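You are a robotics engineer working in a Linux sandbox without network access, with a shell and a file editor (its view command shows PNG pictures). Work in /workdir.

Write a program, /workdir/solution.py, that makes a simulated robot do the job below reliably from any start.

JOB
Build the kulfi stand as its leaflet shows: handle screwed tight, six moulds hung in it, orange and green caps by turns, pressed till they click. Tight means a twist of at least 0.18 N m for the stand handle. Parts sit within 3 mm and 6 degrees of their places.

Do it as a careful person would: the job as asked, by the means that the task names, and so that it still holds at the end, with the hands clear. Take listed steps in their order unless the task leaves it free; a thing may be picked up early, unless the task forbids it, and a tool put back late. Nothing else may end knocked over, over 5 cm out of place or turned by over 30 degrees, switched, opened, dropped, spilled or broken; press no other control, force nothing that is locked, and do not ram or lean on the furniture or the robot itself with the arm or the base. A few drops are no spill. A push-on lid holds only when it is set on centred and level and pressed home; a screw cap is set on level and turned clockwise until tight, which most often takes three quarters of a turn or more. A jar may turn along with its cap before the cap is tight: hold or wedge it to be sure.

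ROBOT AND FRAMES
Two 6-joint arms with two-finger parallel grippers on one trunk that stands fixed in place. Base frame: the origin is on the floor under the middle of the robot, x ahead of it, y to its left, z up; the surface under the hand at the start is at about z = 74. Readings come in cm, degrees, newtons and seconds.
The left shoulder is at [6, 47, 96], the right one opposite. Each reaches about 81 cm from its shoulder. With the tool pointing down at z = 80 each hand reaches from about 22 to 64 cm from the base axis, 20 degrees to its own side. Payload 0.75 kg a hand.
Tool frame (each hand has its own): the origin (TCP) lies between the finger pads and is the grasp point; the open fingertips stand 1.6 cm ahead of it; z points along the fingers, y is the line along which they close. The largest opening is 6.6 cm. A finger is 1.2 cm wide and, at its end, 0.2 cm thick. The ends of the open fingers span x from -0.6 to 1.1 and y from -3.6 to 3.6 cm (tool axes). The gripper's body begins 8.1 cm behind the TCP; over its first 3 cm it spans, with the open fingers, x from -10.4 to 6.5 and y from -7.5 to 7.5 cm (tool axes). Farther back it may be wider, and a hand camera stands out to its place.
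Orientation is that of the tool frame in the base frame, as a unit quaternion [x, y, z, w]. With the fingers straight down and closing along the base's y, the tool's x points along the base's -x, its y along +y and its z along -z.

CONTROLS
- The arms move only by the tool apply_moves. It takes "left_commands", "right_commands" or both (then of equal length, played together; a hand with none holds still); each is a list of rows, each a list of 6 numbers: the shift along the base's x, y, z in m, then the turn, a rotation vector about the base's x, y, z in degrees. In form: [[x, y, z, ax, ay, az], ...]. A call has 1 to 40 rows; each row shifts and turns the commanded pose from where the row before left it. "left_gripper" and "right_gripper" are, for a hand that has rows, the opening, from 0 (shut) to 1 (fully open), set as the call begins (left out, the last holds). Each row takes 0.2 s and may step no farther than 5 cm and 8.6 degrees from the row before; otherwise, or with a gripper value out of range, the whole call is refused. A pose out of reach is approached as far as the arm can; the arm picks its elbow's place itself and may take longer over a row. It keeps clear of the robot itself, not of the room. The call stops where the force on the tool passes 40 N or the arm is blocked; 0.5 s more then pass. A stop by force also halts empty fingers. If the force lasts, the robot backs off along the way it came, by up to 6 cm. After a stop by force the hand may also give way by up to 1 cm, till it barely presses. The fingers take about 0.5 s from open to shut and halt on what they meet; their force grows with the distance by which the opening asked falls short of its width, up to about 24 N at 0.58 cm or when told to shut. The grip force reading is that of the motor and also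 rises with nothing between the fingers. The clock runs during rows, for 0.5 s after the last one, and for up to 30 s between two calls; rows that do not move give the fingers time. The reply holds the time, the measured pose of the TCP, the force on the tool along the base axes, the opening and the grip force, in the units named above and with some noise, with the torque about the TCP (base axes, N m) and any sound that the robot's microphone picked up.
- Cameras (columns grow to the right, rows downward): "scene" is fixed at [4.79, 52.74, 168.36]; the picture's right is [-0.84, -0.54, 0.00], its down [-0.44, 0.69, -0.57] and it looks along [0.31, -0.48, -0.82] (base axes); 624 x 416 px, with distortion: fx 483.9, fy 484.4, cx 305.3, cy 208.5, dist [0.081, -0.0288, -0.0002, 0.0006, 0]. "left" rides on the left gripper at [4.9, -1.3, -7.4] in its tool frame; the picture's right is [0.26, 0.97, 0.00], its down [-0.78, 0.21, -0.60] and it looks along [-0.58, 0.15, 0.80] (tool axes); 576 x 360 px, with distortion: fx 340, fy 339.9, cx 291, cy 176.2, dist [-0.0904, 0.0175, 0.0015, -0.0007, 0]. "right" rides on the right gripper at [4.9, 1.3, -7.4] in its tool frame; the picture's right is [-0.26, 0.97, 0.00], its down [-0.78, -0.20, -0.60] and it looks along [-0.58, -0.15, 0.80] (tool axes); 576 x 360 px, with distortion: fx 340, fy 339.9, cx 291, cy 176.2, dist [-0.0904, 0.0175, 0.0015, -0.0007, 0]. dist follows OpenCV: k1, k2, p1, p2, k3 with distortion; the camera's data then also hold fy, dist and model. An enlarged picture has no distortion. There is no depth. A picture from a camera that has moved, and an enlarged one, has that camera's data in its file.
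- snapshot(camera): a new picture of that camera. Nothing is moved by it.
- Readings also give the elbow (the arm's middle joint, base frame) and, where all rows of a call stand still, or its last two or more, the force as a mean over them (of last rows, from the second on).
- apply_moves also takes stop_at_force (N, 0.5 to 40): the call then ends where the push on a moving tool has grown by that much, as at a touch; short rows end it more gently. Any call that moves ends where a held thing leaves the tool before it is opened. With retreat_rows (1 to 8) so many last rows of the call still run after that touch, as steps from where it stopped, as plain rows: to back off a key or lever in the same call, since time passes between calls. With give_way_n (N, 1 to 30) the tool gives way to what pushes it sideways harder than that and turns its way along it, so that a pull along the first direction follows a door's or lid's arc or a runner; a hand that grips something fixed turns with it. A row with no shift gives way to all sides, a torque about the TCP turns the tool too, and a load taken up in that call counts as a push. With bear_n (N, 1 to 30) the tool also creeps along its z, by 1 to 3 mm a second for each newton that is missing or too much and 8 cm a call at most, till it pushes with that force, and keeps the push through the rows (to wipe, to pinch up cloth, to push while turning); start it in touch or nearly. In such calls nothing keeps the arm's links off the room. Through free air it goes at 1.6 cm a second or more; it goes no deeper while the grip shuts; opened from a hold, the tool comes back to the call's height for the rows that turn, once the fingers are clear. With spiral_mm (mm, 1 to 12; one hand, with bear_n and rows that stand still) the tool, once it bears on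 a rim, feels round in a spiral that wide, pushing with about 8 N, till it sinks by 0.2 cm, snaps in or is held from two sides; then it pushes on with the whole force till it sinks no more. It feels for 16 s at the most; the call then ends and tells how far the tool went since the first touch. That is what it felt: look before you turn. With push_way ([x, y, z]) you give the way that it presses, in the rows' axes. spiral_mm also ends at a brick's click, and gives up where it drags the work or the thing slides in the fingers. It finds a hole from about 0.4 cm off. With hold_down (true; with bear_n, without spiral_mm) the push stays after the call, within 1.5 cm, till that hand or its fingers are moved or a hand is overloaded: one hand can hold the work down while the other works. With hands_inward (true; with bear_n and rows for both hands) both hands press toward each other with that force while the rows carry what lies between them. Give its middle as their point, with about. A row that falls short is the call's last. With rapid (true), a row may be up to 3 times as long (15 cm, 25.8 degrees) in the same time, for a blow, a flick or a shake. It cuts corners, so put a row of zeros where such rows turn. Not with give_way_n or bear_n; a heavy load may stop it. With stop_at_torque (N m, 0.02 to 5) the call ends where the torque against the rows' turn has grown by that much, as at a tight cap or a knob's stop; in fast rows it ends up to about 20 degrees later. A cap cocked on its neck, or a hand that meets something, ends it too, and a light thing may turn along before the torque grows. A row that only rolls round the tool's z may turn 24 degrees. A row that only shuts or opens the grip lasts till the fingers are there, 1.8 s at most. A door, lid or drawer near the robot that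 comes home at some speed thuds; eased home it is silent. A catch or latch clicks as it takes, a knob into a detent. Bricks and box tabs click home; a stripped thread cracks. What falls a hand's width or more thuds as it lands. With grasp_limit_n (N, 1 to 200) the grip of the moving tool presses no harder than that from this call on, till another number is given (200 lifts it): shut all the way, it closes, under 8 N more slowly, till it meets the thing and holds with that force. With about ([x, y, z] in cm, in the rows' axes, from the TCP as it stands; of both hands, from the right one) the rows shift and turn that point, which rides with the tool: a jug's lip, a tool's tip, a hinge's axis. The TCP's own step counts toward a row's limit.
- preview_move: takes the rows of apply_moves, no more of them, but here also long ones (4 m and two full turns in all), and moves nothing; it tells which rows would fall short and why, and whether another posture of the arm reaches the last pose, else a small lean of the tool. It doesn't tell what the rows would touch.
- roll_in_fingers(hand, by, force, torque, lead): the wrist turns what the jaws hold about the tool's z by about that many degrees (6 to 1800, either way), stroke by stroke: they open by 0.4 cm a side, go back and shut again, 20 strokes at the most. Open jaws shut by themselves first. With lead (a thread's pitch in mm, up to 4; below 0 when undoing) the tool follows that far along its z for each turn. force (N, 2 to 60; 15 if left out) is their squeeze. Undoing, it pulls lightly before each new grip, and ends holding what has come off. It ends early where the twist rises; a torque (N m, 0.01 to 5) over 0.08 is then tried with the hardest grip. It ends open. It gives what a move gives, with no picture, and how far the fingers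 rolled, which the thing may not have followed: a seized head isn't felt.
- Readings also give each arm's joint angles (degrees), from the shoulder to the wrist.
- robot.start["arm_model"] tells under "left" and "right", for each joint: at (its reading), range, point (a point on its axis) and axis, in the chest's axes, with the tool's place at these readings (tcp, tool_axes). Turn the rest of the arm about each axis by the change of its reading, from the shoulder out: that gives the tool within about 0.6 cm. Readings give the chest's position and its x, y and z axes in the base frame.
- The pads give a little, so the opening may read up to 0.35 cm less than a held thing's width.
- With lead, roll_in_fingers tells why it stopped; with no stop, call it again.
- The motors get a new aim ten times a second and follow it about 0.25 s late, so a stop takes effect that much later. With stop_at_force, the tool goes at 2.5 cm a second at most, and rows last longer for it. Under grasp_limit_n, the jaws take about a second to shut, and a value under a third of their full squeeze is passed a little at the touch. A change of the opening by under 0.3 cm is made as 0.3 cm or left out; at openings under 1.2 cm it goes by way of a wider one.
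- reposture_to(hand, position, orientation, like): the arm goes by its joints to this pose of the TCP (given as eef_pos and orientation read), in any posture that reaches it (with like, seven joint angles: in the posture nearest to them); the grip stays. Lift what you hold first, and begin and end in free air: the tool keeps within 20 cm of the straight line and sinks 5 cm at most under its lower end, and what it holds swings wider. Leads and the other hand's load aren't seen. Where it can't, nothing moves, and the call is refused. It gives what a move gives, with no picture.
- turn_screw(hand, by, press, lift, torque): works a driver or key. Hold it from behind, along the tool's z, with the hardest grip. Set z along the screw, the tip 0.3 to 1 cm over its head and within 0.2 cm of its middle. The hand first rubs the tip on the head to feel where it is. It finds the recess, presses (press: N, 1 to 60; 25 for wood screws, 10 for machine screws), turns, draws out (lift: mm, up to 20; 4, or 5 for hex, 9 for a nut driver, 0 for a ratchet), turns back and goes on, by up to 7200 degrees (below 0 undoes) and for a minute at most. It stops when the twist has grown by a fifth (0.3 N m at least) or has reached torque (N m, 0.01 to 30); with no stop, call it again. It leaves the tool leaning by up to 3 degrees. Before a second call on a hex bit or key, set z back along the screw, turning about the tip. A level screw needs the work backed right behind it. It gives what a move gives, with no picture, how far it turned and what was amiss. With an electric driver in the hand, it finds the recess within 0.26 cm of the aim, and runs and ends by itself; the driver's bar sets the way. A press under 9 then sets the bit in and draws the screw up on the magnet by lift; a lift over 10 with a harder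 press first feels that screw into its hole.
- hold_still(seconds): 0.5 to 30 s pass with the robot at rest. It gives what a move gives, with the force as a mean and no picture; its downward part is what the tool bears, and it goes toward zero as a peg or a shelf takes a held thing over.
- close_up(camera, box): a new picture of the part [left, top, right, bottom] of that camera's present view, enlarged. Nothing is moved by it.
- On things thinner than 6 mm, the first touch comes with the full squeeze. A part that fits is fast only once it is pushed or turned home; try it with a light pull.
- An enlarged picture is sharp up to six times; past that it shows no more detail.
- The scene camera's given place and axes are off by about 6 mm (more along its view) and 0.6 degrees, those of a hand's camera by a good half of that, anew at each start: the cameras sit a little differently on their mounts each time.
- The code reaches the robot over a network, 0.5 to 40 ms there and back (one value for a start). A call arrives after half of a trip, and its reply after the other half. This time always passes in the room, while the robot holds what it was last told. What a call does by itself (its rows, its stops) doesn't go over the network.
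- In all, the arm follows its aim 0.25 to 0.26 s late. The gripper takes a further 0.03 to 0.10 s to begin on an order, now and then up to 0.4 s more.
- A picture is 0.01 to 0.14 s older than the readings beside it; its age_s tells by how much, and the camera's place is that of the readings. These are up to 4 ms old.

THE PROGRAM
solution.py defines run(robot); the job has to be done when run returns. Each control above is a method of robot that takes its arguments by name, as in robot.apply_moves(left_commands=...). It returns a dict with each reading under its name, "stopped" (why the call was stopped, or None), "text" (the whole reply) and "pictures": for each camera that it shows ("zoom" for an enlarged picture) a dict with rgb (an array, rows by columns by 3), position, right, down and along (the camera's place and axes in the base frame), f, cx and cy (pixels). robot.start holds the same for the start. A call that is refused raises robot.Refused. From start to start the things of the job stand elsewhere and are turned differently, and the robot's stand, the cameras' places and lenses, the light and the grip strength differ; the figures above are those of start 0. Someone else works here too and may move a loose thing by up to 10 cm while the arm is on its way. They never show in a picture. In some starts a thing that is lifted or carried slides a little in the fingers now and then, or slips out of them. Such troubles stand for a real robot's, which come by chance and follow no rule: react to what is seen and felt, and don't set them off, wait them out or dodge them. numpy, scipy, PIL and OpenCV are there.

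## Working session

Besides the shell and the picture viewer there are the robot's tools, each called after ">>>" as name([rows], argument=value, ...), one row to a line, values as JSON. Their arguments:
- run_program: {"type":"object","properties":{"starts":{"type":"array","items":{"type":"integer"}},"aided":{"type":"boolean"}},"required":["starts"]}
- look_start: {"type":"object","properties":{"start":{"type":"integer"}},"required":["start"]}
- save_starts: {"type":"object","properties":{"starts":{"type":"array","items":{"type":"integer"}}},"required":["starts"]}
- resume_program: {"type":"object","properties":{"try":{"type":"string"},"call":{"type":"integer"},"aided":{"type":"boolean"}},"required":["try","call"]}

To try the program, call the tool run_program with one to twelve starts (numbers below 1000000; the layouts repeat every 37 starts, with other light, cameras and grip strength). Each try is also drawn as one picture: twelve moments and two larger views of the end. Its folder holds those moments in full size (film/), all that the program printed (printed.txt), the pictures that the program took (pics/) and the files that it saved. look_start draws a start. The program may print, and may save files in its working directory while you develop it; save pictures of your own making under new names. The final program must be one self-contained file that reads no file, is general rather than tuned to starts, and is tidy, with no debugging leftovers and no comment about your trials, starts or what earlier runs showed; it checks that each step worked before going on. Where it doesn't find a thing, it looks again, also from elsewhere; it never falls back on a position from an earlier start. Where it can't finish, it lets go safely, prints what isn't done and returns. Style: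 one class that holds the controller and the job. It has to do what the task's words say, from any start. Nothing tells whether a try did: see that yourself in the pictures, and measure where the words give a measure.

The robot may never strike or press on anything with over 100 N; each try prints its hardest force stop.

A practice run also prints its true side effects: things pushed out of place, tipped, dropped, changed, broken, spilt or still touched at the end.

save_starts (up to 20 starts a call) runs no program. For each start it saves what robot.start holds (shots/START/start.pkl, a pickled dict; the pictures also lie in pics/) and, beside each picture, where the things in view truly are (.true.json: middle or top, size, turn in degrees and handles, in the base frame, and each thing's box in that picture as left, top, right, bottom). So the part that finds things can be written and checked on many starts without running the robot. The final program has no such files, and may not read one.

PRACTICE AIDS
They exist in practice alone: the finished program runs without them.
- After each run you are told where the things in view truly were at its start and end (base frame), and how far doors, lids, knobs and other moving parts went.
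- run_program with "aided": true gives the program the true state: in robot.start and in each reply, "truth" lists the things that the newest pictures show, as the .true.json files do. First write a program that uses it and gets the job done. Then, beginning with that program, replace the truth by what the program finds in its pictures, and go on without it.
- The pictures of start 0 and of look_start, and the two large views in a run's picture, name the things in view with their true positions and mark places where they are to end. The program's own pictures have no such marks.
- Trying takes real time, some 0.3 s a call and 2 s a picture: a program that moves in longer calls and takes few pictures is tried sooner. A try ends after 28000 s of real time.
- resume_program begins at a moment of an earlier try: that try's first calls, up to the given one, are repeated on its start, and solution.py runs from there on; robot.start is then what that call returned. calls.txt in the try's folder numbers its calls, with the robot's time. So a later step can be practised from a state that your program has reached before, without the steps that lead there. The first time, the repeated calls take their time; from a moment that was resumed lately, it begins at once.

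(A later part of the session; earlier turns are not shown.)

```bash
cd /workdir && cat src/70_job.py | head -420
```

```text
    # ------------------------------------------------------------ the stand

    def rod_tip(self):
        return top_of(self.part_named('foot'))

    def rod_goal(self, kind):
        """A part's seat on the rod; its way there starts high enough for the rod to show beneath it."""
        seat = point_on(self.part_named('foot'), ROD_SEATS[kind])
        hover = self.rod_tip()[2] - seat[2] + 2.2 + 0.6 * SHAPES[kind].profile[:, 0].max()
        return thing(kind, seat, np.eye(3), way=np.outer(np.linspace(1, hover, 4), UP))

    def fit_at(self, part, origin, yaw=0.0):
        part.origin, part.frame, part.place = origin, spin(2, yaw), 'fitted'

    def shift_stand(self, shift, angle=0.0):
        pivot, rotation = self.rod_tip(), spin(2, angle)
        for part in self.fitted(*PARTS):
            part.origin, part.frame = pivot + shift + rotation @ (part.origin - pivot), rotation @ part.frame

    def measure_stand(self, views, shift=0.25, yaws=(0,), places=()):
        """Moves all that is fitted to where the views show the stand, near where it was or at one of the places.

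        False if they don't show it.
        """
        foot, *riders = self.fitted(*PARTS)
        blockers = self.blockers(foot, *riders) + bodies_of(self.load(arm) for arm in self.arms if arm.held)
        riders = [seen_from(part, foot.origin, foot.frame) for part in riders]
        spread = np.diag([shift, shift, 0.25, 0.3, 0.3, 9 * shift])
        fits = [(fit(thing('foot', place, spin(2, yaw) @ foot.frame), views, spread, blockers, riders), abs(yaw))
                for place, yaw in product([foot.origin, *places], yaws if self.fitted('disc') else (0,))]
        found = max(fits, key=lambda pair: pair[0].support - 0.0003 * pair[1])[0]
        if found.support < 0.36 or found.evidence < 80:
            return False
        self.shift_stand(top_of(found) - top_of(foot), turn_of(found.frame @ foot.frame.T)[2])
        return True

    def view_stand(self, count=2):
        """Looks at the whole stand from several sides, and around it if it has been moved. Gives the views, or none."""
        for distances in ((28, 35), (36, 42), (28, 35)):
            views = self.look_at(self.rod_tip() - 2 * UP, 11, count, distances, (35, 50, 62))
            if self.measure_stand(views, 0.8, (0, 20, -20)):
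                return views
            self.search_stand()
        return []

    def search_stand(self):
        """Finds the stand anew near where it was."""
        foot, key = self.part_named('foot'), self.fitted('foot', 'disc')[-1]
        views = self.look_at(key.origin, 30, 4, (36, 42), (10, 25, 40))
        level = key.origin[2] - (BOARD_TOP if key.kind == 'disc' else TABLE)
        guesses = search([key.kind], key.origin, 12, views, rise=level)[:3] if views else []
        places = [np.r_[guess.origin[:2], foot.origin[2]] for guess in guesses]
        self.measure_stand(views, 0.6, range(-180, 180, 20), places)

    def side_views(self, arm, point):
        """Pictures of the held part and a point below it, taken by the other hand if that gets there."""
        load = self.load(arm)
        return self.look_at((point + load.origin) / 2, length(point - load.origin) / 2 + 4.5, 2, (26, 33, 42),
                            (55, 64, 72), [self.other(arm)]) or [self.picture(arm)]

    def sight(self, arm, point):
        """Measures where the stand is below the held part. False if it doesn't show where it is thought to be."""
        load, views = self.load(arm), self.side_views(arm, point)
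        disagreement = middle_of(load) - middle_of(self.measure_hold(arm, views, 0.25))
        seen = self.measure_stand(views)
        self.shift_stand(disagreement * seen)
        arm.hold.origin += disagreement @ self.tool(arm)[1]
        return seen

    def sinks_over(self, arm, tip):
        """Lowers the held part over a tip. True if it is felt and seen to go down, and a cap to stay level.

        It enters by the shoulder alone, since joints that break loose one after another would swing it aside.
        """
        dip = np.degrees(1 / length((tip - shoulder(arm.side))[:2])) * np.eye(6)[1]
        entry = self.joints_for(arm, *self.placing_pose(arm, tip + 0.15 * UP, UP))
        if not self.settle_at(arm, *self.tool(arm, entry - 0.35 * dip), arm.hold.origin, 0.11):
            return False
        way = np.linspace(0, self.load(arm).origin[2] - tip[2] + 0.55, 5)[1:]
        self.follow(arm, arm.q + np.outer(way, dip), settle=1, touching=True)
        hold = arm.hold
        for depth, most_left in ENTRY[:1] if hold.kind == 'handle' else ENTRY:
            if self.lower(arm, tip - depth * UP, UP, 0.3) > most_left or not self.still_holds(arm):
                return False
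        load = self.measure_hold(arm, [self.picture(arm)])
        arm.hold = hold
        return load.origin[2] < tip[2] - 0.35 and (tilt_of(load) < 4 or load.kind not in CAPS)

    def slip_over(self, arm, base):
        """Gets the held part onto the top of the rod or of a mould, taking aim anew till that enters it."""
        hover, hold = self.load(arm).origin[2] - top_of(base)[2], arm.hold
        for shift in PECKS:
            if not (self.sight(arm, top_of(base)) and angle_between(arm.hold.frame[:, 2], hold.frame[:, 2]) < 12):
                break
            if self.sinks_over(arm, top_of(base) + shift) or 'snap' in self.heard:
                return True
            self.glide(arm, *self.placing_pose(arm, top_of(base) + shift + hover * UP, UP), settle=1)
            if not (self.still_holds(arm) and self.measure_hold(arm, [self.picture(arm)]) and arm.sure):
                break
        return False

    # ------------------------------------------------------------ the steps of the leaflet

    def choose_site(self, foot):
        """The straight way on the table to the best site for the foot, and the loose parts that lie in that way.

        Where the right arm won't reach all moulds, there has to be room to hand caps over in front of the robot.
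        """
        loose, radius = self.others(foot)[1:], foot.shape.profile[0, 0]
        sites, _ = self.free_sites(radius + 0.3, self.obstacles(foot, *loose))
        ways = np.linspace(foot.origin * [1, 1, 0] + TABLE * UP, sites, 30)
        gaps = np.array([KDTree(skin_of(part)[:, :2]).query(ways[..., :2])[0] for part in loose]) - radius
        in_way = (gaps.min(1) < np.minimum(gaps[:, 0] - 0.1, 0.7)) | (gaps[:, -1] < 1.5)
        rims = ways[:, :, None] + (radius - 0.3) * heading(np.arange(0, 360, 15.0))
        left, right = (length((sites - shoulder(arm.side))[:, :2]) for arm in self.arms)
        handover = np.maximum(14 - length(sites[:, :2] - [self.table_edge.origin[0] + 3.5, 0]), 0) * (right > 56)
        cost = (0.1 * np.maximum(left, right) + 1.5 * np.maximum(np.minimum(left, right) - 54, 0) + 0.6 * handover
                + (self.ground(rims) > TABLE).any(2).sum(0) * 5
                + np.where(in_way, 1.5, 0.1 * np.maximum(4.5 - gaps[:, -1], 0) ** 2).sum(0))
        return ways[:, cost.argmin()], [part for part, blocks in zip(loose, in_way[:, cost.argmin()]) if blocks]

    def plan_slide(self, foot, way):
        """The cheapest grasp on the rod with which an arm follows a way, and that arm's turn along it; or None."""
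        points, options = self.obstacles(foot), []
        spot = thing('foot', foot.origin, np.eye(3), way=UP[None], misses=foot.misses)
        for arm, (hold, cost) in product(self.arms, holds_for('foot')):
            sights = bearing(way - shoulder(arm.side))
            for visit in self.visits(arm, hold, [spot]):
                visit.turns = spin(2, sights - sights[0])
                qs = self.joints_for(arm, *tool_for(hold, way, visit.turns @ visit.frame @ hold.frame))
                visit.cost, visit.laden = visit.cost + cost + np.maximum(2 - joint_room(qs).min() / 7, 0) ** 2, qs[::3]
                if joint_room(qs).min() > 1 and abs(np.diff(qs, axis=0)).max() < 15:
                    options.append(visit)
        return self.best_visit(sorted(options, key=lambda each: each.cost), points)

    def place_foot(self):
        """Slides the foot, which is too heavy to lift at arm's length, to where both hands reach it well."""
        foot = self.part_named('foot')
        for _ in range(6):
            self.free_hands()
            if not self.locate(foot):
                return False
            way, in_way = self.choose_site(foot)
            if in_way:
                area = np.concatenate([circle(place, UP, 9, 24)[0] for place in way[::3]] + [way])
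                if not self.put_aside(in_way[0], area):
                    return False
            elif length(way[-1] - way[0]) < 2 and foot.place == 'confirmed':
                self.fit_at(foot, foot.origin)
                return True
            else:
                visit = length(way[-1] - way[0]) >= 2 and self.plan_slide(foot, way)
                if visit and self.grip(foot, visit):
                    self.note_hold(visit.arm, foot)
                    tcp, frame = self.tool(visit.arm)
                    places = way + visit.turns @ (tcp - foot.origin * [1, 1, 0] - TABLE * UP) + 0.1 * UP
                    self.follow(visit.arm, self.joints_for(visit.arm, places, visit.turns @ frame), settle=1,
                                touching=True)
                    self.release(visit.arm, visit.opening)
                foot.misses += 1
                self.confirm(foot)
        return False

    def thread(self, kind):
        """Puts the sleeve, the disc or the handle on the rod."""
        part = self.part_named(kind)
        if part.place != 'hand' and self.locate(part) and self.nested(part) and self.check_seat(part):
            return True
        visit = self.deliver([part], [self.rod_goal(kind)])
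        if not visit:
            return False
        arm = visit.arm
        if self.slip_over(arm, self.part_named('foot')):
            start = self.load(arm).origin
            way = start[2] - self.rod_goal(kind).origin[2]
            for sunk in np.linspace(0, way, int(way / 1.2) + 2)[1:] if kind != 'handle' else ():
                if self.lower(arm, start - sunk * UP, UP) > 0.5:
                    break
            self.release(arm, visit.opening)
        return not arm.held and self.check_seat(part)

    def check_seat(self, part):
        """Looks whether a part sits in its place on the rod; the handle may still stand on top of its thread."""
        views, goal = self.view_stand(), self.rod_goal(part.kind)
        spread = np.diag([0.1, 0.1, 0.4, 1, 1, 6])
        guesses = [thing(part.kind, nest, spin(2, yaw))
                   for nest, yaw in product(self.nests(part.kind), (0, 20, 40) if part.kind == 'disc' else (0,))]
        found = max((fit(guess, views, spread, self.blockers(guess, part)) for guess in guesses),
                    key=lambda each: each.support)
        above = found.origin[2] - goal.origin[2]
        if found.support * tint_of(found, views, self.blockers(found, part)) < 0.3 or not self.nested(found):
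            part.place = 'lost'
        elif above < (THREAD + 0.35 if part.kind == 'handle' else 0.35):
            self.fit_at(part, goal.origin + above * UP * (part.kind == 'handle'), bearing(found.frame[:, 0]))
        else:
            self.move_to(part, found)
            part.place = 'confirmed'
        return part.place == 'fitted'

    def roll(self, arm, to, sink=0.0, **options):
        """Turns the wrist to an angle, counted clockwise from above, while the hand sinks by so much."""
        tcp, frame = self.tool(arm, arm.aim)
        lowered = self.joints_for(arm, tcp - sink * UP, frame)
        if sink:
            self.command(arm, [arm.aim, lowered])
        return self.command(arm, [arm.aim, np.r_[arm.aim[:5], arm.side * to]], 2.8, settle=2, **options)

    def tighten(self, arm):
        """Turns the gripped handle on slowly, pressing the stand to the table. Gives the greatest twist felt."""
        twist = 0.0
        for sink in (0.4, 0.3, 0, 0.3, 0, 0.3, 0, 0):
            self.roll(arm, arm.side * arm.aim[5] + 3, sink)
            twist = max(twist, arm.torque[2])
            if twist > 2 * TIGHT:
                break
        return twist

    def screw_handle(self):
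        """Screws the handle down, stroke by stroke, till it is tight and sits on the disc's hub."""
        handle = self.part_named('handle')
        spot = thing('handle', handle.origin, np.eye(3), way=UP[None], misses=handle.misses)
        visits = [visit for arm in self.arms for visit in self.visits(arm, hold_of('handle', 7.15, 0.6, 0, 0), [spot])
                  if arm.side * visit.empty[0, 5] < -130]
        visit = self.best_visit(sorted(visits, key=lambda each: each.cost), self.obstacles(handle))
        twist = 0.0
        if visit and self.grip(handle, visit):
            arm = visit.arm
            for _ in range(10):
                if not self.roll(arm, STROKE, 0.13, stop_at_torque=0.15) or arm.torque[2] > 0.12:
                    twist = self.tighten(arm)
                if twist > 1.5 * TIGHT:
                    break
                self.set_grip(arm, visit.opening)
                self.roll(arm, -STROKE)
                self.set_grip(arm, 0, settle=1)
            self.set_grip(arm, visit.opening)
            self.withdraw(arm)
        handle.misses += 1
        self.tight = (self.check_seat(handle) and twist > 1.5 * TIGHT
                      and handle.origin[2] < self.rod_goal('handle').origin[2] + 0.3)
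        return self.tight

    def disc_holes(self):
        return self.holes()[len(RACK_HOLES):]

    def note_hung(self):
        """Counts the moulds that are seen to hang in the disc as fitted."""
        for mould, hole in product(self.unfitted('mould'), self.disc_holes()):
            def hangs():
                return length((hole - point_on(mould, HANG)) * [1, 1, 0.7]) < 0.7 and tilt_of(mould) < 7

            near = mould.place not in UNPLACED and length(hole - point_on(mould, HANG)) < 2
            if near and (mould.place == 'doubtful' or not hangs()):
                self.confirm(mould)
            if mould.place in ('loose', 'confirmed') and hangs():
                self.fit_at(mould, hole - HANG * UP)

    def hang_mould(self):
        """Hangs one more mould in the disc: fallen ones first, wherever they get; then the far holes are filled."""
        before = len(self.fitted('mould'))
        self.note_hung()
        moulds = self.unfitted('mould')
        holes = sorted((hole for hole in self.free_holes(*moulds) if length(self.disc_holes() - hole).min() < 1),
                       key=lambda hole: -length(hole - self.rack.origin))
        pending = [mould for mould in moulds if mould.place == 'hand' or length(middle_of(mould) - self.rod_tip()) < 10]
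        lying = [mould for mould in moulds if tilt_of(mould) > 45]
        standing = [mould for mould in moulds if tilt_of(mould) <= 45]
        hung = self.fitted('mould') if self.failures % 2 else []
        for parts, goals in ((pending, holes), (lying, holes), (standing, holes[:1]), (standing, holes[1:]),
                             (hung, holes[:1])):
            arm = parts and goals and self.fetch(parts, self.hole_spots(goals))
            if arm:
                visit = self.bring(arm, self.hole_spots(goals))
                if visit and (self.sight(arm, point_on(visit.spot, HANG)) or self.measure_stand([self.picture(arm)])):
                    hole = min(self.disc_holes(), key=lambda each: length(each - visit.spot.origin))
                    self.put(arm, self.hole_spots([hole])[0], visit.opening)
                break
        self.note_hung()
        return len(self.fitted('mould')) > before

    def press_home(self, arm, seat):
        """Presses a cap down ever harder till it clicks, or till the fingers slide on it."""
        seat = np.r_[self.load(arm).origin[:2], seat[2]]
        for push in np.arange(0, 30, 2.5):
            if ('snap' in self.heard or arm.force[2] > HARDEST_PRESS
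                    or self.lower(arm, seat - 0.3 * UP, UP, push=push) < -0.2):
                break
        self.lower(arm, seat + 0.1 * UP, UP)
        return 'snap' in self.heard

    def press_from_above(self, arm, cap, seat):
        """Presses a cap that lies level on its mould with the tips of the shut fingers."""
        if not self.remeasure(cap, [self.picture(arm)], 2.5) or length(cap.origin - seat) > 0.6 or tilt_of(cap) > 6:
            return False
        frame = self.tool(arm)[1]
        arm.hold = thing(cap.kind, FINGERTIP - cap.shape.height * UP @ frame, frame.T)
        self.set_grip(arm, 0)
        if self.settle_at(arm, *self.placing_pose(arm, seat + UP, UP)):
            self.press_home(arm, seat)
        self.withdraw(arm)
        return 'snap' in self.heard

    def try_cap(self, cap, mould):
        """Lifts a cap that lies on a mould, and keeps it if the mould stays. It is fast if the mould comes along."""
        plan = self.plan_transfer(cap, self.spots_of(cap), MOST_COST[True])
        if not (plan and self.take(cap, plan.take)):
            cap.misses += 1
            return
        arm = plan.take.arm
        views = self.side_views(arm, point_on(mould, HANG))
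        load = self.measure_hold(arm, views, 0.25)
        raised = thing('mould', point_on(load, CAP_DEPTH - mould.shape.height), load.frame)
        stays, comes = (fit(each, views, 0.3 * loose_spread(each), self.blockers(mould) + bodies_of([load])).support
                        for each in (mould, raised))
        if comes > stays - 0.1:
            self.glide(arm, *self.grasp_pose(plan.take, cap), 0.4, settle=1, touching=True)
            self.release(arm, plan.take.opening)
        if comes > stays + 0.1:
            self.fit_at(cap, top_of(mould) - CAP_DEPTH * UP)

    def cap_mould(self):
        """Presses a cap on one more mould, in the colour that its place in the ring asks for."""
        caps = self.fitted(*CAPS)
        bare = [mould for mould in self.fitted('mould')
                if all(length((cap.origin - mould.origin)[:2]) > 3 for cap in caps)]
        for cap, mould in product(self.unfitted(*CAPS), bare):
            if cap.place != 'hand' and self.locate(cap) and length(middle_of(cap) - top_of(mould)) < 3:
                self.free_hands()
                self.try_cap(cap, mould)
                if cap.place != 'hand':
                    return cap.place == 'fitted'
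        mould = max(bare, key=lambda each: length(each.origin - self.cap_board.origin))
        kinds = CAPS
        if caps:
            steps = angle_between(*((each.origin - self.rod_tip()) * [1, 1, 0] for each in (mould, caps[0]))) / 60
            kinds = [CAPS[(CAPS.index(caps[0].kind) + round(steps)) % 2]]
        seat = top_of(mould) - CAP_DEPTH * UP
        goal = thing(kinds[0], seat, np.eye(3), way=np.outer([1.5, 4], UP), push=HARDEST_PRESS, misses=self.failures)
        visit = self.deliver(self.unfitted(*kinds), [goal])
        if not visit:
            return False
        arm, cap, hover = visit.arm, visit.arm.held, self.tool(visit.arm)
        self.heard = ''
        if not self.slip_over(arm, mould):
            return False
        seat = top_of(mould) - CAP_DEPTH * UP
        clicked = self.press_home(arm, seat)
        if not clicked and tilt_of(self.measure_hold(arm, self.side_views(arm, seat), 0.25)) > 8:
            self.glide(arm, *hover, settle=1)
            return False
        self.release(arm, visit.opening)
        if clicked or self.press_from_above(arm, cap, seat):
            self.fit_at(cap, seat)
        else:
            cap.place = 'doubtful'
        return cap.place == 'fitted'

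    # ------------------------------------------------------------ the whole job

    def steps_left(self):
        """What is still to be done, in the leaflet's order: its description, its parts and the step that does it."""
        steps = [('stand the foot in reach', self.unfitted('foot'), self.place_foot)]
        steps += [(f'put the {kind} on the rod', self.unfitted(kind), partial(self.thread, kind)) for kind in ROD_SEATS]
        steps += [('screw the handle tight', [] if self.tight else [self.part_named('handle')], self.screw_handle),
                  ('hang the moulds', self.unfitted('mould'), self.hang_mould),
                  ('press the caps on', self.unfitted(*CAPS), self.cap_mould),
                  ('put the mould board back', [self.rack] * bool(length(self.rack.origin - self.rack.home) > ASTRAY),
                   partial(self.slide_rack, self.rack.home))]
        return [Record(words=words, parts=parts, do=do) for words, parts, do in steps if parts]

    def inspect(self):
        """Looks the finished stand over. A cap that doesn't show in its place counts as lost."""
        views = self.view_stand(3)
        for cap in self.fitted(*CAPS) if views else ():
            found = self.rate(cap, views, cap)
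            if found.rating < 0.7 or length(found.origin - cap.origin) > 0.5:
                cap.place = 'lost'
        return bool(views) and not self.steps_left()

    def attempt(self, step):
        """Does a step. It has failed also if the robot refuses a call, or if the pictures leave nothing to go by."""
        try:
            return step()
        except (self.robot.Refused, ValueError, IndexError) as error:
            print('A step broke off:', error)
            return False

    def explore(self):
        """Surveys the table, again from farther off if need be, and finds the parts. False if the boards don't show."""
        for farther in (0, 3):
            self.survey(farther)
            if self.attempt(self.calibrate):
                self.take_stock()
                for part in self.parts:
                    self.locate(part)
                return True
        return False

    def assemble(self):
        """Does one step after the other, and tries again where one fails. True once the stand is seen to be right."""
        for _ in range(60):
            steps = self.steps_left()
            if not steps and self.inspect():
                return True
            self.failures = 0 if steps and self.attempt(steps[0].do) else self.failures + 1
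            if self.failures == 9:
                break
            if self.failures and self.fitted('foot'):
                self.view_stand()
            if self.failures in (2, 4, 6):
                self.free_hands()
            for part in steps[0].parts if steps and self.failures in (3, 6) else ():
                part.place = SECOND_LOOK.get(part.place, part.place)
        self.free_hands()
        return False

    def build(self):
        if not self.explore():
            print("Not done: the whole job, since the boards with the parts weren't found.")
```

```bash
cd /workdir && ls && ls runs 2>/dev/null | tail -5
```

```text
a
b
dev
k
m
p
pics
q
runs
s
shots
solution.py
src
start0
tmp
048_start135
048_start136
048_start137
048_start138
048_start139
```

```bash
cd /workdir && grep -n "def lower" -A28 src/*.py | cut -d- -f3- | head -60; grep -n "PECKS\|^ENTRY" src/*.py | head; grep -n "def settle_at" -A30 src/*.py | cut -d- -f3-
```

```text
src/65_handling.py:303:    def lower(self, arm, origin, axis, step=0.4, push=0.0):
        """Moves the held part to where it may touch something. Gives how far it stays above that."""
        self.glide(arm, *self.placing_pose(arm, origin, axis), step, settle=1, touching=True, push=push)
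        return self.load(arm).origin[2] - origin[2]

    def enters_hole(self, arm, goal):
        """Lowers the held mould's tip into a hole. If it is felt or seen to catch, the hand goes up again."""
        hover, hold = self.tool(arm), arm.hold
        if (self.settle_at(arm, *self.placing_pose(arm, goal.origin + (HANG + 0.8) * UP, UP), tolerance=0.3)
                and self.lower(arm, goal.origin + (HANG - 1.6) * UP, UP) < 0.9):
            load = self.measure_hold(arm, [self.picture(arm)])
            if length(top_of(arm.hold) - top_of(hold)) < 0.6 and tilt_of(load) < 15:
                arm.hold = hold
                return True
        self.glide(arm, *hover, settle=1)
        return False

    def put(self, arm, goal, opening):
        """Lowers the held part to a spot below it, lets go, and looks where it has come to rest."""
        part = arm.held
        if self.nested(goal) and not self.enters_hole(arm, goal):
            return False
        self.settle_at(arm, *self.placing_pose(arm, goal.origin + 2 * UP, goal.frame[:, 2]))
        self.lower(arm, goal.origin - 0.15 * UP, goal.frame[:, 2], 0.3)
        if not self.still_holds(arm):
            return False
        if not self.remeasure(part, [self.release(arm, opening)]):
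            part.place = 'doubtful'
        return True
src/50_controller.py:18:PECKS = np.r_[np.zeros((3, 3)), 0.15 * heading(np.array([0.0, 120, 240, 60, 180, 300]))]
src/50_controller.py:19:ENTRY = ((1.1, 0.68), (1.5, 0.85))                         # depth of a try over a tip, and how far it may fall short
src/70_job.py:93:        for shift in PECKS:
src/65_handling.py:50:    def settle_at(self, arm, tcp, frame, point=(0, 0, 0), tolerance=0.15):
        """Moves to a pose in free air, and corrects until a point on the tool is there.

        A miss along the way in which the shoulder lifts the point counts less.
        """
        lever = tcp + frame @ point - shoulder(arm.side)
        slant = np.r_[lever[:2] * -lever[2] / length(lever[:2]) ** 2, 0.75]
        for attempt in range(6):
            if not self.glide(arm, tcp, frame, settle=1):
                return False
            miss = self.miss_of(arm, tcp, frame, point)
            if (length(miss - miss[2] * slant) < tolerance * (1 + 0.15 * attempt)
                    or (length(miss) > 0.6 and unit(miss) @ arm.force > 12)):
                break
        return length(miss) < 0.7

    def set_grip(self, arm, gap, **options):
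        return self.command(arm, [arm.aim] * 2, grip=gap, **options)

    # ------------------------------------------------------------ looking

    def close_picture(self, arm, point, radius):
        """An enlarged picture of what lies around a point."""
        tcp, frame = self.tool(arm)
        lens = self.lenses[arm.side]
        view = changed(lens, eye=tcp + frame @ lens.eye, frame=frame @ lens.frame)
        size = np.array(lens.rgb.shape[1::-1])
        half = size * min(0.5, radius * lens.focal[0] / length(point - view.eye) / size[1])
        centre = np.clip(project(view, point), half, size - half)
        return self.picture(arm, [*(centre - half), *(centre + half)] if half[1] < 0.4 * size[1] else None)
```

```bash
cd /workdir && sed -n 1,400p src/65_handling.py
```

```text
    # ------------------------------------------------------------ going places

    def travel(self, arm, goal):
        """Goes to a posture around everything known. False if there is no way or the arm was stopped."""
        other = self.other(arm)
        if abs(other.q - HOME).max() > 10 and other.held is None and self.crowds(arm, goal):
            self.go_round(other, HOME)
        return self.go_round(arm, goal)

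    def go_round(self, arm, goal):
        for margin, speed in ((2.2, 0.9), (0.9, 0.4)):
            chain = self.route(arm, goal, margin)
            if chain is not None:
                speed *= 1 if arm.held is None else 0.7
                path = np.concatenate([self.sweep(arm, a, b, speed) for a, b in zip(chain, chain[1:])])
                arrived = self.follow(arm, path, settle=1)
                low, high = joint_play(arm.q, WEIGHTS.get(arm.held.kind, 0) if arm.held else 0)
                if arrived and (arm.astray or (abs(arm.q - arm.aim - (low + high) / 2) > (high - low) / 2 + 0.8).any()):
                    self.reposture(arm, arm.aim)
                return arrived
        return False

    def crowds(self, arm, goal):
        """Whether the other arm is near the direct way to a posture."""
        points = skin_of_bodies(self.arm_bodies(self.other(arm)))
        for q in np.linspace(arm.q, goal, 8):
            tcp, _, _, wrist = self.links(arm, q)
            if min(length(points - tcp).min(), length(points - (tcp + wrist) / 2).min()) < 15:
                return True
        return False

    def glide(self, arm, tcp, frame, step=1.0, **options):
        """Moves the tool straight to a pose, by so many cm a row. The other hand makes way if it has to."""
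        start, facing = self.tool(arm)
        rotation = turn_of(frame @ facing.T)
        count = int(max(length(tcp - start), length(rotation) / 4) / step) + 1
        shares = np.arange(1, count + 1)[:, None] / count
        path = self.joints_for(arm, start + shares * (tcp - start), turn(shares * rotation) @ facing)
        if abs(np.diff(path, axis=0, prepend=[arm.q])).max() > 30:
            return False
        return self.follow(arm, path, **options) or (
            'other arm' in self.said and self.go_round(self.other(arm), HOME) and self.follow(arm, path, **options))

    def miss_of(self, arm, tcp, frame, point):
        """How far a point that rides with the tool is from where it would be with the tool at a pose."""
        now, facing = self.tool(arm)
        return now + facing @ point - tcp - frame @ point

    def settle_at(self, arm, tcp, frame, point=(0, 0, 0), tolerance=0.15):
        """Moves to a pose in free air, and corrects until a point on the tool is there.

        A miss along the way in which the shoulder lifts the point counts less.
        """
        lever = tcp + frame @ point - shoulder(arm.side)
        slant = np.r_[lever[:2] * -lever[2] / length(lever[:2]) ** 2, 0.75]
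        for attempt in range(6):
            if not self.glide(arm, tcp, frame, settle=1):
                return False
            miss = self.miss_of(arm, tcp, frame, point)
            if (length(miss - miss[2] * slant) < tolerance * (1 + 0.15 * attempt)
                    or (length(miss) > 0.6 and unit(miss) @ arm.force > 12)):
                break
        return length(miss) < 0.7

    def set_grip(self, arm, gap, **options):
        return self.command(arm, [arm.aim] * 2, grip=gap, **options)

    # ------------------------------------------------------------ looking

    def close_picture(self, arm, point, radius):
        """An enlarged picture of what lies around a point."""
        tcp, frame = self.tool(arm)
        lens = self.lenses[arm.side]
        view = changed(lens, eye=tcp + frame @ lens.eye, frame=frame @ lens.frame)
        size = np.array(lens.rgb.shape[1::-1])
        half = size * min(0.5, radius * lens.focal[0] / length(point - view.eye) / size[1])
        centre = np.clip(project(view, point), half, size - half)
        return self.picture(arm, [*(centre - half), *(centre + half)] if half[1] < 0.4 * size[1] else None)

    def look_at(self, point, radius, count=2, distances=(22, 28, 35), leans=(15, 30, 45), arms=None):
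        """Enlarged pictures of a place from different sides, by the free hands."""
        views = []
        arms = arms or sorted(self.arms, key=lambda each: length(shoulder(each.side) - point))
        for arm in [each for each in arms if each.held is None]:
            while len(views) < count and any(self.travel(arm, q) for q in islice(
                    self.viewpoints(arm, point, distances, leans, views), 3)):
                if arm.grip < FULL_GAP:
                    self.set_grip(arm, FULL_GAP)
                views.append(self.close_picture(arm, point, radius))
        return views

    def move_to(self, part, found):
        part.origin, part.frame = found.origin, found.frame

    def remeasure(self, part, views, within=0.8):
        """Updates a part's pose if the views show it about where it is thought to be. Gives how sure that is, or 0."""
        found = self.rate(part, views, part)
        if found.rating < 0.8 or length(middle_of(found) - middle_of(part)) > within:
            return 0.0
        self.move_to(part, found)
        return found.rating

    def confirm(self, part):
        """Looks at a part from two sides, and at a cap for its open side. It counts as lost if it isn't there."""
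        before = middle_of(part)
        views = self.look_at(before, 4 + part.shape.profile[:, 0].max())
        finds = self.candidates(part.kind, [part], views, 1, part)
        if finds and finds[0].rating > 0.8 and length(middle_of(finds[0]) - before) < 2:
            self.move_to(part, finds[0])
            if part.kind in CAPS:
                sides = [fit(side, views, 0.02 * loose_spread(side), self.blockers(part))
                         for side in (part, flipped(part))]
                self.move_to(part, max(sides, key=lambda found: (found.support - 0.4) * found.evidence))
        rating = self.remeasure(part, views, 2.0)
        if rating:
            part.place = 'confirmed' if rating > 1 and length(middle_of(part) - before) < 0.8 else 'loose'
        elif views:
            part.place = 'lost'

    def search_for(self, part, centre):
        """Looks for a lost part around a place: as parts usually rest, then as it may have fallen."""
        views = self.look_at(centre * [1, 1, 0] + BOARD_TOP * UP, 30, 4, (36, 42), (10, 25, 40))
        centres, last = centre + box((-8, 8), (-8, 8), (0,)), changed(part)
        for ways in (((rest_poses, 0),), FALLS):
            found = self.candidates(part.kind, [thing(part.kind, nest, np.eye(3)) for nest in self.nests(part.kind)],
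                                    views, 12, part)
            for way in ways:
                found += self.candidates(part.kind, self.guesses([part.kind], views, centres, *way), views, 60, part)
            for best in sorted(found, key=lambda each: -each.rating)[:3]:
                if best.rating > 0.6:
                    self.move_to(part, best)
                    self.confirm(part)
                if part.place != 'lost':
                    return
        self.move_to(part, last)

    def move_rack(self, found):
        """Notes a new pose of the mould board. What lay on it has gone along, and all near it needs a new look."""
        rack = self.rack
        for part in self.others(rack, *self.fitted(*PARTS)):
            if over_board(rack, middle_of(part)):
                self.move_to(part, carried(seen_from(part, rack.origin, rack.frame), found.origin, found.frame))
            if length(part.origin - found.origin) < 30:
                part.place = 'doubtful'
        self.move_to(rack, found)

    def view_rack(self):
        """Looks where the mould board is, which a falling part may knock aside."""
        rack = self.rack
        views = self.look_at(rack.origin + 4 * rack.frame[:, 0], 30, 3, (36, 42))
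        guesses = [rack, *(search(['rack'], rack.origin, 12, views, 0.8)[:4] if views else [])]
        found = max((fit(guess, views, np.diag([0.5, 0.5, 0, 0, 0, 1.5])) for guess in guesses),
                    key=lambda each: each.support)
        if found.support > 0.4 and length(skin_of(found) - skin_of(rack)).max() > 0.5:
            self.move_rack(found)

    def locate(self, part):
        """Makes sure of where a part is: looks at it, then around it, then all over the table."""
        if part.place == 'doubtful':
            self.confirm(part)
        last = middle_of(part)
        if part.place == 'lost' and over_board(self.rack, last):
            self.view_rack()
        for centre in [last, last, *sorted(self.table_tiles()[::2], key=lambda tile: length((tile - last)[:2]))]:
            if part.place == 'lost':
                self.search_for(part, centre)
        if part.place == 'lost':
            part.place = 'missing'
        return part.place != 'missing'

    # ------------------------------------------------------------ taking and letting go

    def take(self, part, visit):
        """Grips a part and lifts it. False if it isn't in the hand then."""
        if self.grip(part, visit):
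            return self.lift(visit.arm, part, visit.spot.way)
        part.place = 'doubtful'
        return False

    def grip(self, part, visit):
        """Looks at a part from just before the grasp, and shuts the fingers on it. False if they don't find it."""
        arm = visit.arm
        self.move_to(part, visit.spot)
        if not self.travel(arm, visit.empty[-1]):
            return False
        if abs(arm.grip - visit.opening) > 0.1:
            self.set_grip(arm, visit.opening)
        views = [self.picture(arm)]
        seen = self.remeasure(part, views)
        if part.place != 'confirmed' and (not seen or angle_between(part.frame[:, 2], visit.spot.frame[:, 2]) > 7):
            return False
        tcp, frame = self.grasp_pose(visit, part)
        if seen and self.suits(visit, part) and self.glide(arm, tcp - 4 * frame[:, 2], frame, settle=1):
            self.remeasure(part, views + [self.picture(arm)])
            tcp, frame = self.grasp_pose(visit, part)
        free = (self.suits(visit, part) and self.settle_at(arm, tcp - 2.2 * frame[:, 2], frame)
                and self.glide(arm, tcp, frame, 0.5, settle=1, stop_at_force=22))
        if free and length(self.miss_of(arm, tcp, frame, np.zeros(3))) > 0.2:
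            self.glide(arm, tcp, frame, 0.5, settle=1, touching=True)
        if free and length(self.miss_of(arm, tcp, frame, np.zeros(3))) < 0.5:
            self.set_grip(arm, 0, settle=1)
            if abs(arm.gap - width_of(visit.hold) + 0.15) < 0.45:
                return True
            self.set_grip(arm, visit.opening)
        self.withdraw(arm)
        return False

    def withdraw(self, arm):
        """Draws the open hand back along its fingers."""
        tcp, frame = self.tool(arm)
        self.glide(arm, tcp - BACK[1] * frame[:, 2], frame, 0.6)
        self.glide(arm, tcp - BACK[-1] * frame[:, 2], frame, 1.5, settle=1)

    def grasp_pose(self, visit, found):
        """The tool pose of a planned grasp on the part as it has been found since."""
        planned = visit.frame @ visit.hold.frame
        return tool_for(visit.hold, found.origin, swing(planned[:, 2], found.frame[:, 2]) @ planned)

    def suits(self, visit, found):
        """Whether a planned grasp still suits the arm for the part as it has been found since."""
        tcp, frame = self.grasp_pose(visit, found)
        qs = self.joints_for(visit.arm, tcp - BACK[:, None] * frame[:, 2], frame)
        return (joint_room(qs).min() > -3 and abs(qs - visit.empty).max() < 25
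                and self.hand_room(visit.arm, qs[0], visit.opening, self.obstacles(found)) > -0.4)

    def note_hold(self, arm, part):
        """Notes that a hand holds a part; shutting has brought it to the middle between the fingers."""
        hold = seen_from(part, *self.tool(arm))
        axis = hold.frame[:, 2]
        arm.hold = thing(part.kind, hold.origin * [1, 0, 1], swing(axis, unit(axis * [1, 0, 1])) @ hold.frame)
        arm.held, arm.width, arm.support, arm.sure, part.place = part, arm.gap, 0.0, True, 'hand'

    def lift(self, arm, part, way):
        """Lifts a part that has just been gripped. False if it doesn't come along."""
        tcp, frame = self.tool(arm)
        self.note_hold(arm, part)
        corners = np.r_[[np.zeros(3)], way]
        shifts = np.concatenate([np.linspace(a, b, int(length(b - a) / 0.7) + 2)[1:]
                                 for a, b in zip(corners, corners[1:])])
        self.follow(arm, self.joints_for(arm, tcp + shifts, frame), settle=1)
        return self.still_holds(arm)

    def still_holds(self, arm):
        """Whether the fingers are still on the part; if not, it counts as lost there, and the hand rises from it."""
        if arm.astray:
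            self.set_grip(arm, 0, settle=2)
        if arm.gap > 0.35:
            return True
        self.move_to(arm.held, self.load(arm))
        arm.held.place, arm.held = 'lost', None
        tcp, frame = self.tool(arm)
        self.glide(arm, tcp + 3 * UP, frame)
        return False

    def measure_hold(self, arm, views, shifts=(0.15, 0.04, 0.15)):
        """Updates how the part sits in the fingers from pictures taken in the present pose. Gives where it is."""
        tcp, frame = self.tool(arm)
        guess, blockers = self.load(arm), self.blockers(self.load(arm))
        turns = frame * [0.7, 3, 0.7]
        spread = np.c_[np.r_[frame * shifts, np.zeros((3, 3))],
                       np.r_[np.cross(np.radians(turns.T), middle_of(guess) - tcp).T, turns]]
        found, slid = (fit(guess, views, scale * spread, blockers) for scale in (1, 4))
        if slid.support > found.support + 0.08:
            found = slid
        if found.support < max(SURE[guess.kind] + 0.05, arm.support - 0.15):
            guesses = [thing(guess.kind, tcp + tip @ (guess.origin - tcp) + slide * frame[:, 2], tip @ guess.frame)
                       for tip in turn(np.outer([-40, -20, 0, 20, 40], frame[:, 1])) for slide in (-1.3, 0, 1)]
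            slid = max((fit(each, views, 3 * spread, blockers) for each in guesses), key=lambda each: each.support)
            found = slid if slid.support > found.support + 0.15 else found
        arm.hold, arm.support = seen_from(found, tcp, frame), found.support
        arm.sure = found.support > SURE[guess.kind] - 0.05 and abs(arm.gap - arm.width) < 0.7
        return found

    def release(self, arm, opening):
        """Opens the fingers and draws the hand back; gives a picture from there."""
        part = arm.held
        self.move_to(part, self.load(arm))
        self.set_grip(arm, opening)
        arm.held, part.place = None, 'loose'
        self.withdraw(arm)
        return self.picture(arm)

    def bring(self, arm, goals):
        """Carries the held part to above the best of the goals. Gives that visit, or None."""
        self.measure_hold(arm, [self.picture(arm)])
        for _ in range(3):
            hold = arm.hold
            visit = self.plan_placing(arm, goals)
            arrived = visit and self.travel(arm, visit.laden[-1])
            if not self.still_holds(arm) or not visit:
                return None
            self.measure_hold(arm, [self.picture(arm)])
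            if arrived and length(skin_of(arm.hold) - skin_of(hold)).max() < 1.2:
                return visit
        return None

    def placing_pose(self, arm, origin, axis):
        """The tool pose nearest to the present one that has the held part at an origin, along an axis."""
        frame = self.tool(arm)[1] @ arm.hold.frame
        return tool_for(arm.hold, origin, swing(frame[:, 2], axis) @ frame)

    def lower(self, arm, origin, axis, step=0.4, push=0.0):
        """Moves the held part to where it may touch something. Gives how far it stays above that."""
        self.glide(arm, *self.placing_pose(arm, origin, axis), step, settle=1, touching=True, push=push)
        return self.load(arm).origin[2] - origin[2]

    def enters_hole(self, arm, goal):
        """Lowers the held mould's tip into a hole. If it is felt or seen to catch, the hand goes up again."""
        hover, hold = self.tool(arm), arm.hold
        if (self.settle_at(arm, *self.placing_pose(arm, goal.origin + (HANG + 0.8) * UP, UP), tolerance=0.3)
                and self.lower(arm, goal.origin + (HANG - 1.6) * UP, UP) < 0.9):
            load = self.measure_hold(arm, [self.picture(arm)])
            if length(top_of(arm.hold) - top_of(hold)) < 0.6 and tilt_of(load) < 15:
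                arm.hold = hold
                return True
        self.glide(arm, *hover, settle=1)
        return False

    def put(self, arm, goal, opening):
        """Lowers the held part to a spot below it, lets go, and looks where it has come to rest."""
        part = arm.held
        if self.nested(goal) and not self.enters_hole(arm, goal):
            return False
        self.settle_at(arm, *self.placing_pose(arm, goal.origin + 2 * UP, goal.frame[:, 2]))
        self.lower(arm, goal.origin - 0.15 * UP, goal.frame[:, 2], 0.3)
        if not self.still_holds(arm):
            return False
        if not self.remeasure(part, [self.release(arm, opening)]):
            part.place = 'doubtful'
        return True

    def set_down(self, arm, goals):
        """Puts the held part down at one of the goals."""
        visit = self.bring(arm, goals)
        return bool(visit) and self.put(arm, visit.spot, visit.opening)

    def free_hands(self):
        """Puts down whatever a hand holds: on a free spot, or else gently on what is below it."""
        for arm in self.arms:
            part = arm.held
            for _ in range(2):
                if arm.held and self.still_holds(arm):
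                    self.set_down(arm, self.parking_spots(part))
            if arm.held:
                tcp, frame = self.tool(arm)
                lowest = skin_of(carried(arm.hold, tcp, frame))[:, 2].min()
                self.glide(arm, tcp - (lowest - TABLE) * UP, frame, 0.4, touching=True, stop_at_force=12)
                self.release(arm, arm.gap + 1.2)
                part.place = 'doubtful'

    def nudge(self, part):
        """Draws or rolls a part a little way under the tips of the shut fingers. False if that is of no use."""
        visit = self.plan_nudge(part)
        if not visit or not self.travel(visit.arm, visit.empty[-1]):
            return False
        arm = visit.arm
        self.set_grip(arm, 0)
        if self.settle_at(arm, visit.tcp - visit.frame[:, 2], visit.frame, tolerance=0.25):
            for shift in (0, visit.spot.way[-1]):
                self.glide(arm, visit.tcp + shift - 0.45 * UP, visit.frame, 0.3, settle=1, touching=True)
        self.withdraw(arm)
        part.place = 'doubtful'
        return True

    def slide_rack(self, place):
        """Slides the mould board to a place, gripping the rack between two free holes. True if it is seen there."""
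        arm, rack, frame = self.left, self.rack, self.rack.frame @ spin(1, 180)
        shift, points = place - rack.origin, self.obstacles(rack)
        self.free_hands()
        for tcp in self.holes()[:len(RACK_HOLES)].reshape(-1, 2, 3).mean(1) - 0.2 * UP:
            qs = self.joints_for(arm, tcp + np.array([BACK[-1] * UP, 0 * UP, shift]), frame)
            if (joint_room(qs).min() > 1 and min(self.hand_room(arm, q, 6, points) for q in qs[:2]) > 0.5
                    and self.travel(arm, qs[0])):
                break
        else:
            return False
        self.set_grip(arm, 6)
        if self.settle_at(arm, tcp + 2.5 * UP, frame) and self.glide(arm, tcp, frame, 0.5, settle=1, stop_at_force=22):
            self.set_grip(arm, 0, settle=1)
            start = self.tool(arm)[0]
            self.glide(arm, start + shift, frame, 0.4, settle=1, touching=True)
            self.move_rack(changed(rack, origin=rack.origin + (self.tool(arm)[0] - start) * [1, 1, 0]))
            self.set_grip(arm, 6)
        self.withdraw(arm)
        self.view_rack()
        return length(rack.origin - place) < ASTRAY

    def make_room(self, parts, goals):
        """Nudges one of the parts, or else draws the mould board away from it. False if neither is of use."""
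        if any(self.nudge(part) for part in parts):
            return True
        place = self.plan_pull(parts, goals) if self.is_stuck() else None
        return place is not None and self.slide_rack(place)

    def fetch(self, parts, goals):
        """Gets one of the parts into a hand, held so that it can be put at a goal. Gives that arm, or None."""
        for attempt in range(9):
            for arm in self.arms:
                if any(arm.held is part for part in parts) and arm.sure and self.plan_placing(arm, goals):
```

```bash
cd /workdir && cat q; W=170 ./a 048 139 | head -70
```

```text
#!/bin/bash
# q RUN START a b [grep -v pattern]: printed lines between two calls
grep -v '^$' /workdir/runs/$1_start$2/printed.txt | awk -F'[][ ]' -v a=$3 -v b=$4 '{if($1=="")n=$2} (n>=a && n<=b)' | grep -v "${5:-look_at\|CHECKP\| confirm\| sight\|lift = True\|take = True\| fetch = [lr]\|release\|search_for}" | sed 's/  */ /g; s/\[ /[/g; s/ \]/]/g' | cut -c1-${W:-150}
== 139
[252 297s] check_seat = False
[252 297s] thread = False
[264 308s] check_seat = False
[301 346s] sinks_over = False
[320 364s] sinks_over = False
[359 408s] thread = False
[510 570s] measure_stand = False
[522 588s] search_stand = None
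[581 652s] measure_stand = False
[593 666s] search_stand = None
[754 850s] STOPPED apply_moves stopped in row 3 (left hand): the torque grew by the amount asked; the commanded pose is now the measured one
[768 856s] tighten left = 0.42
[1380 1592s] VERDICT s1 d1 h1 m6 c6 gogogo
[1380 1592s] real 2213 s, cpu 172 s, 342 MB
```

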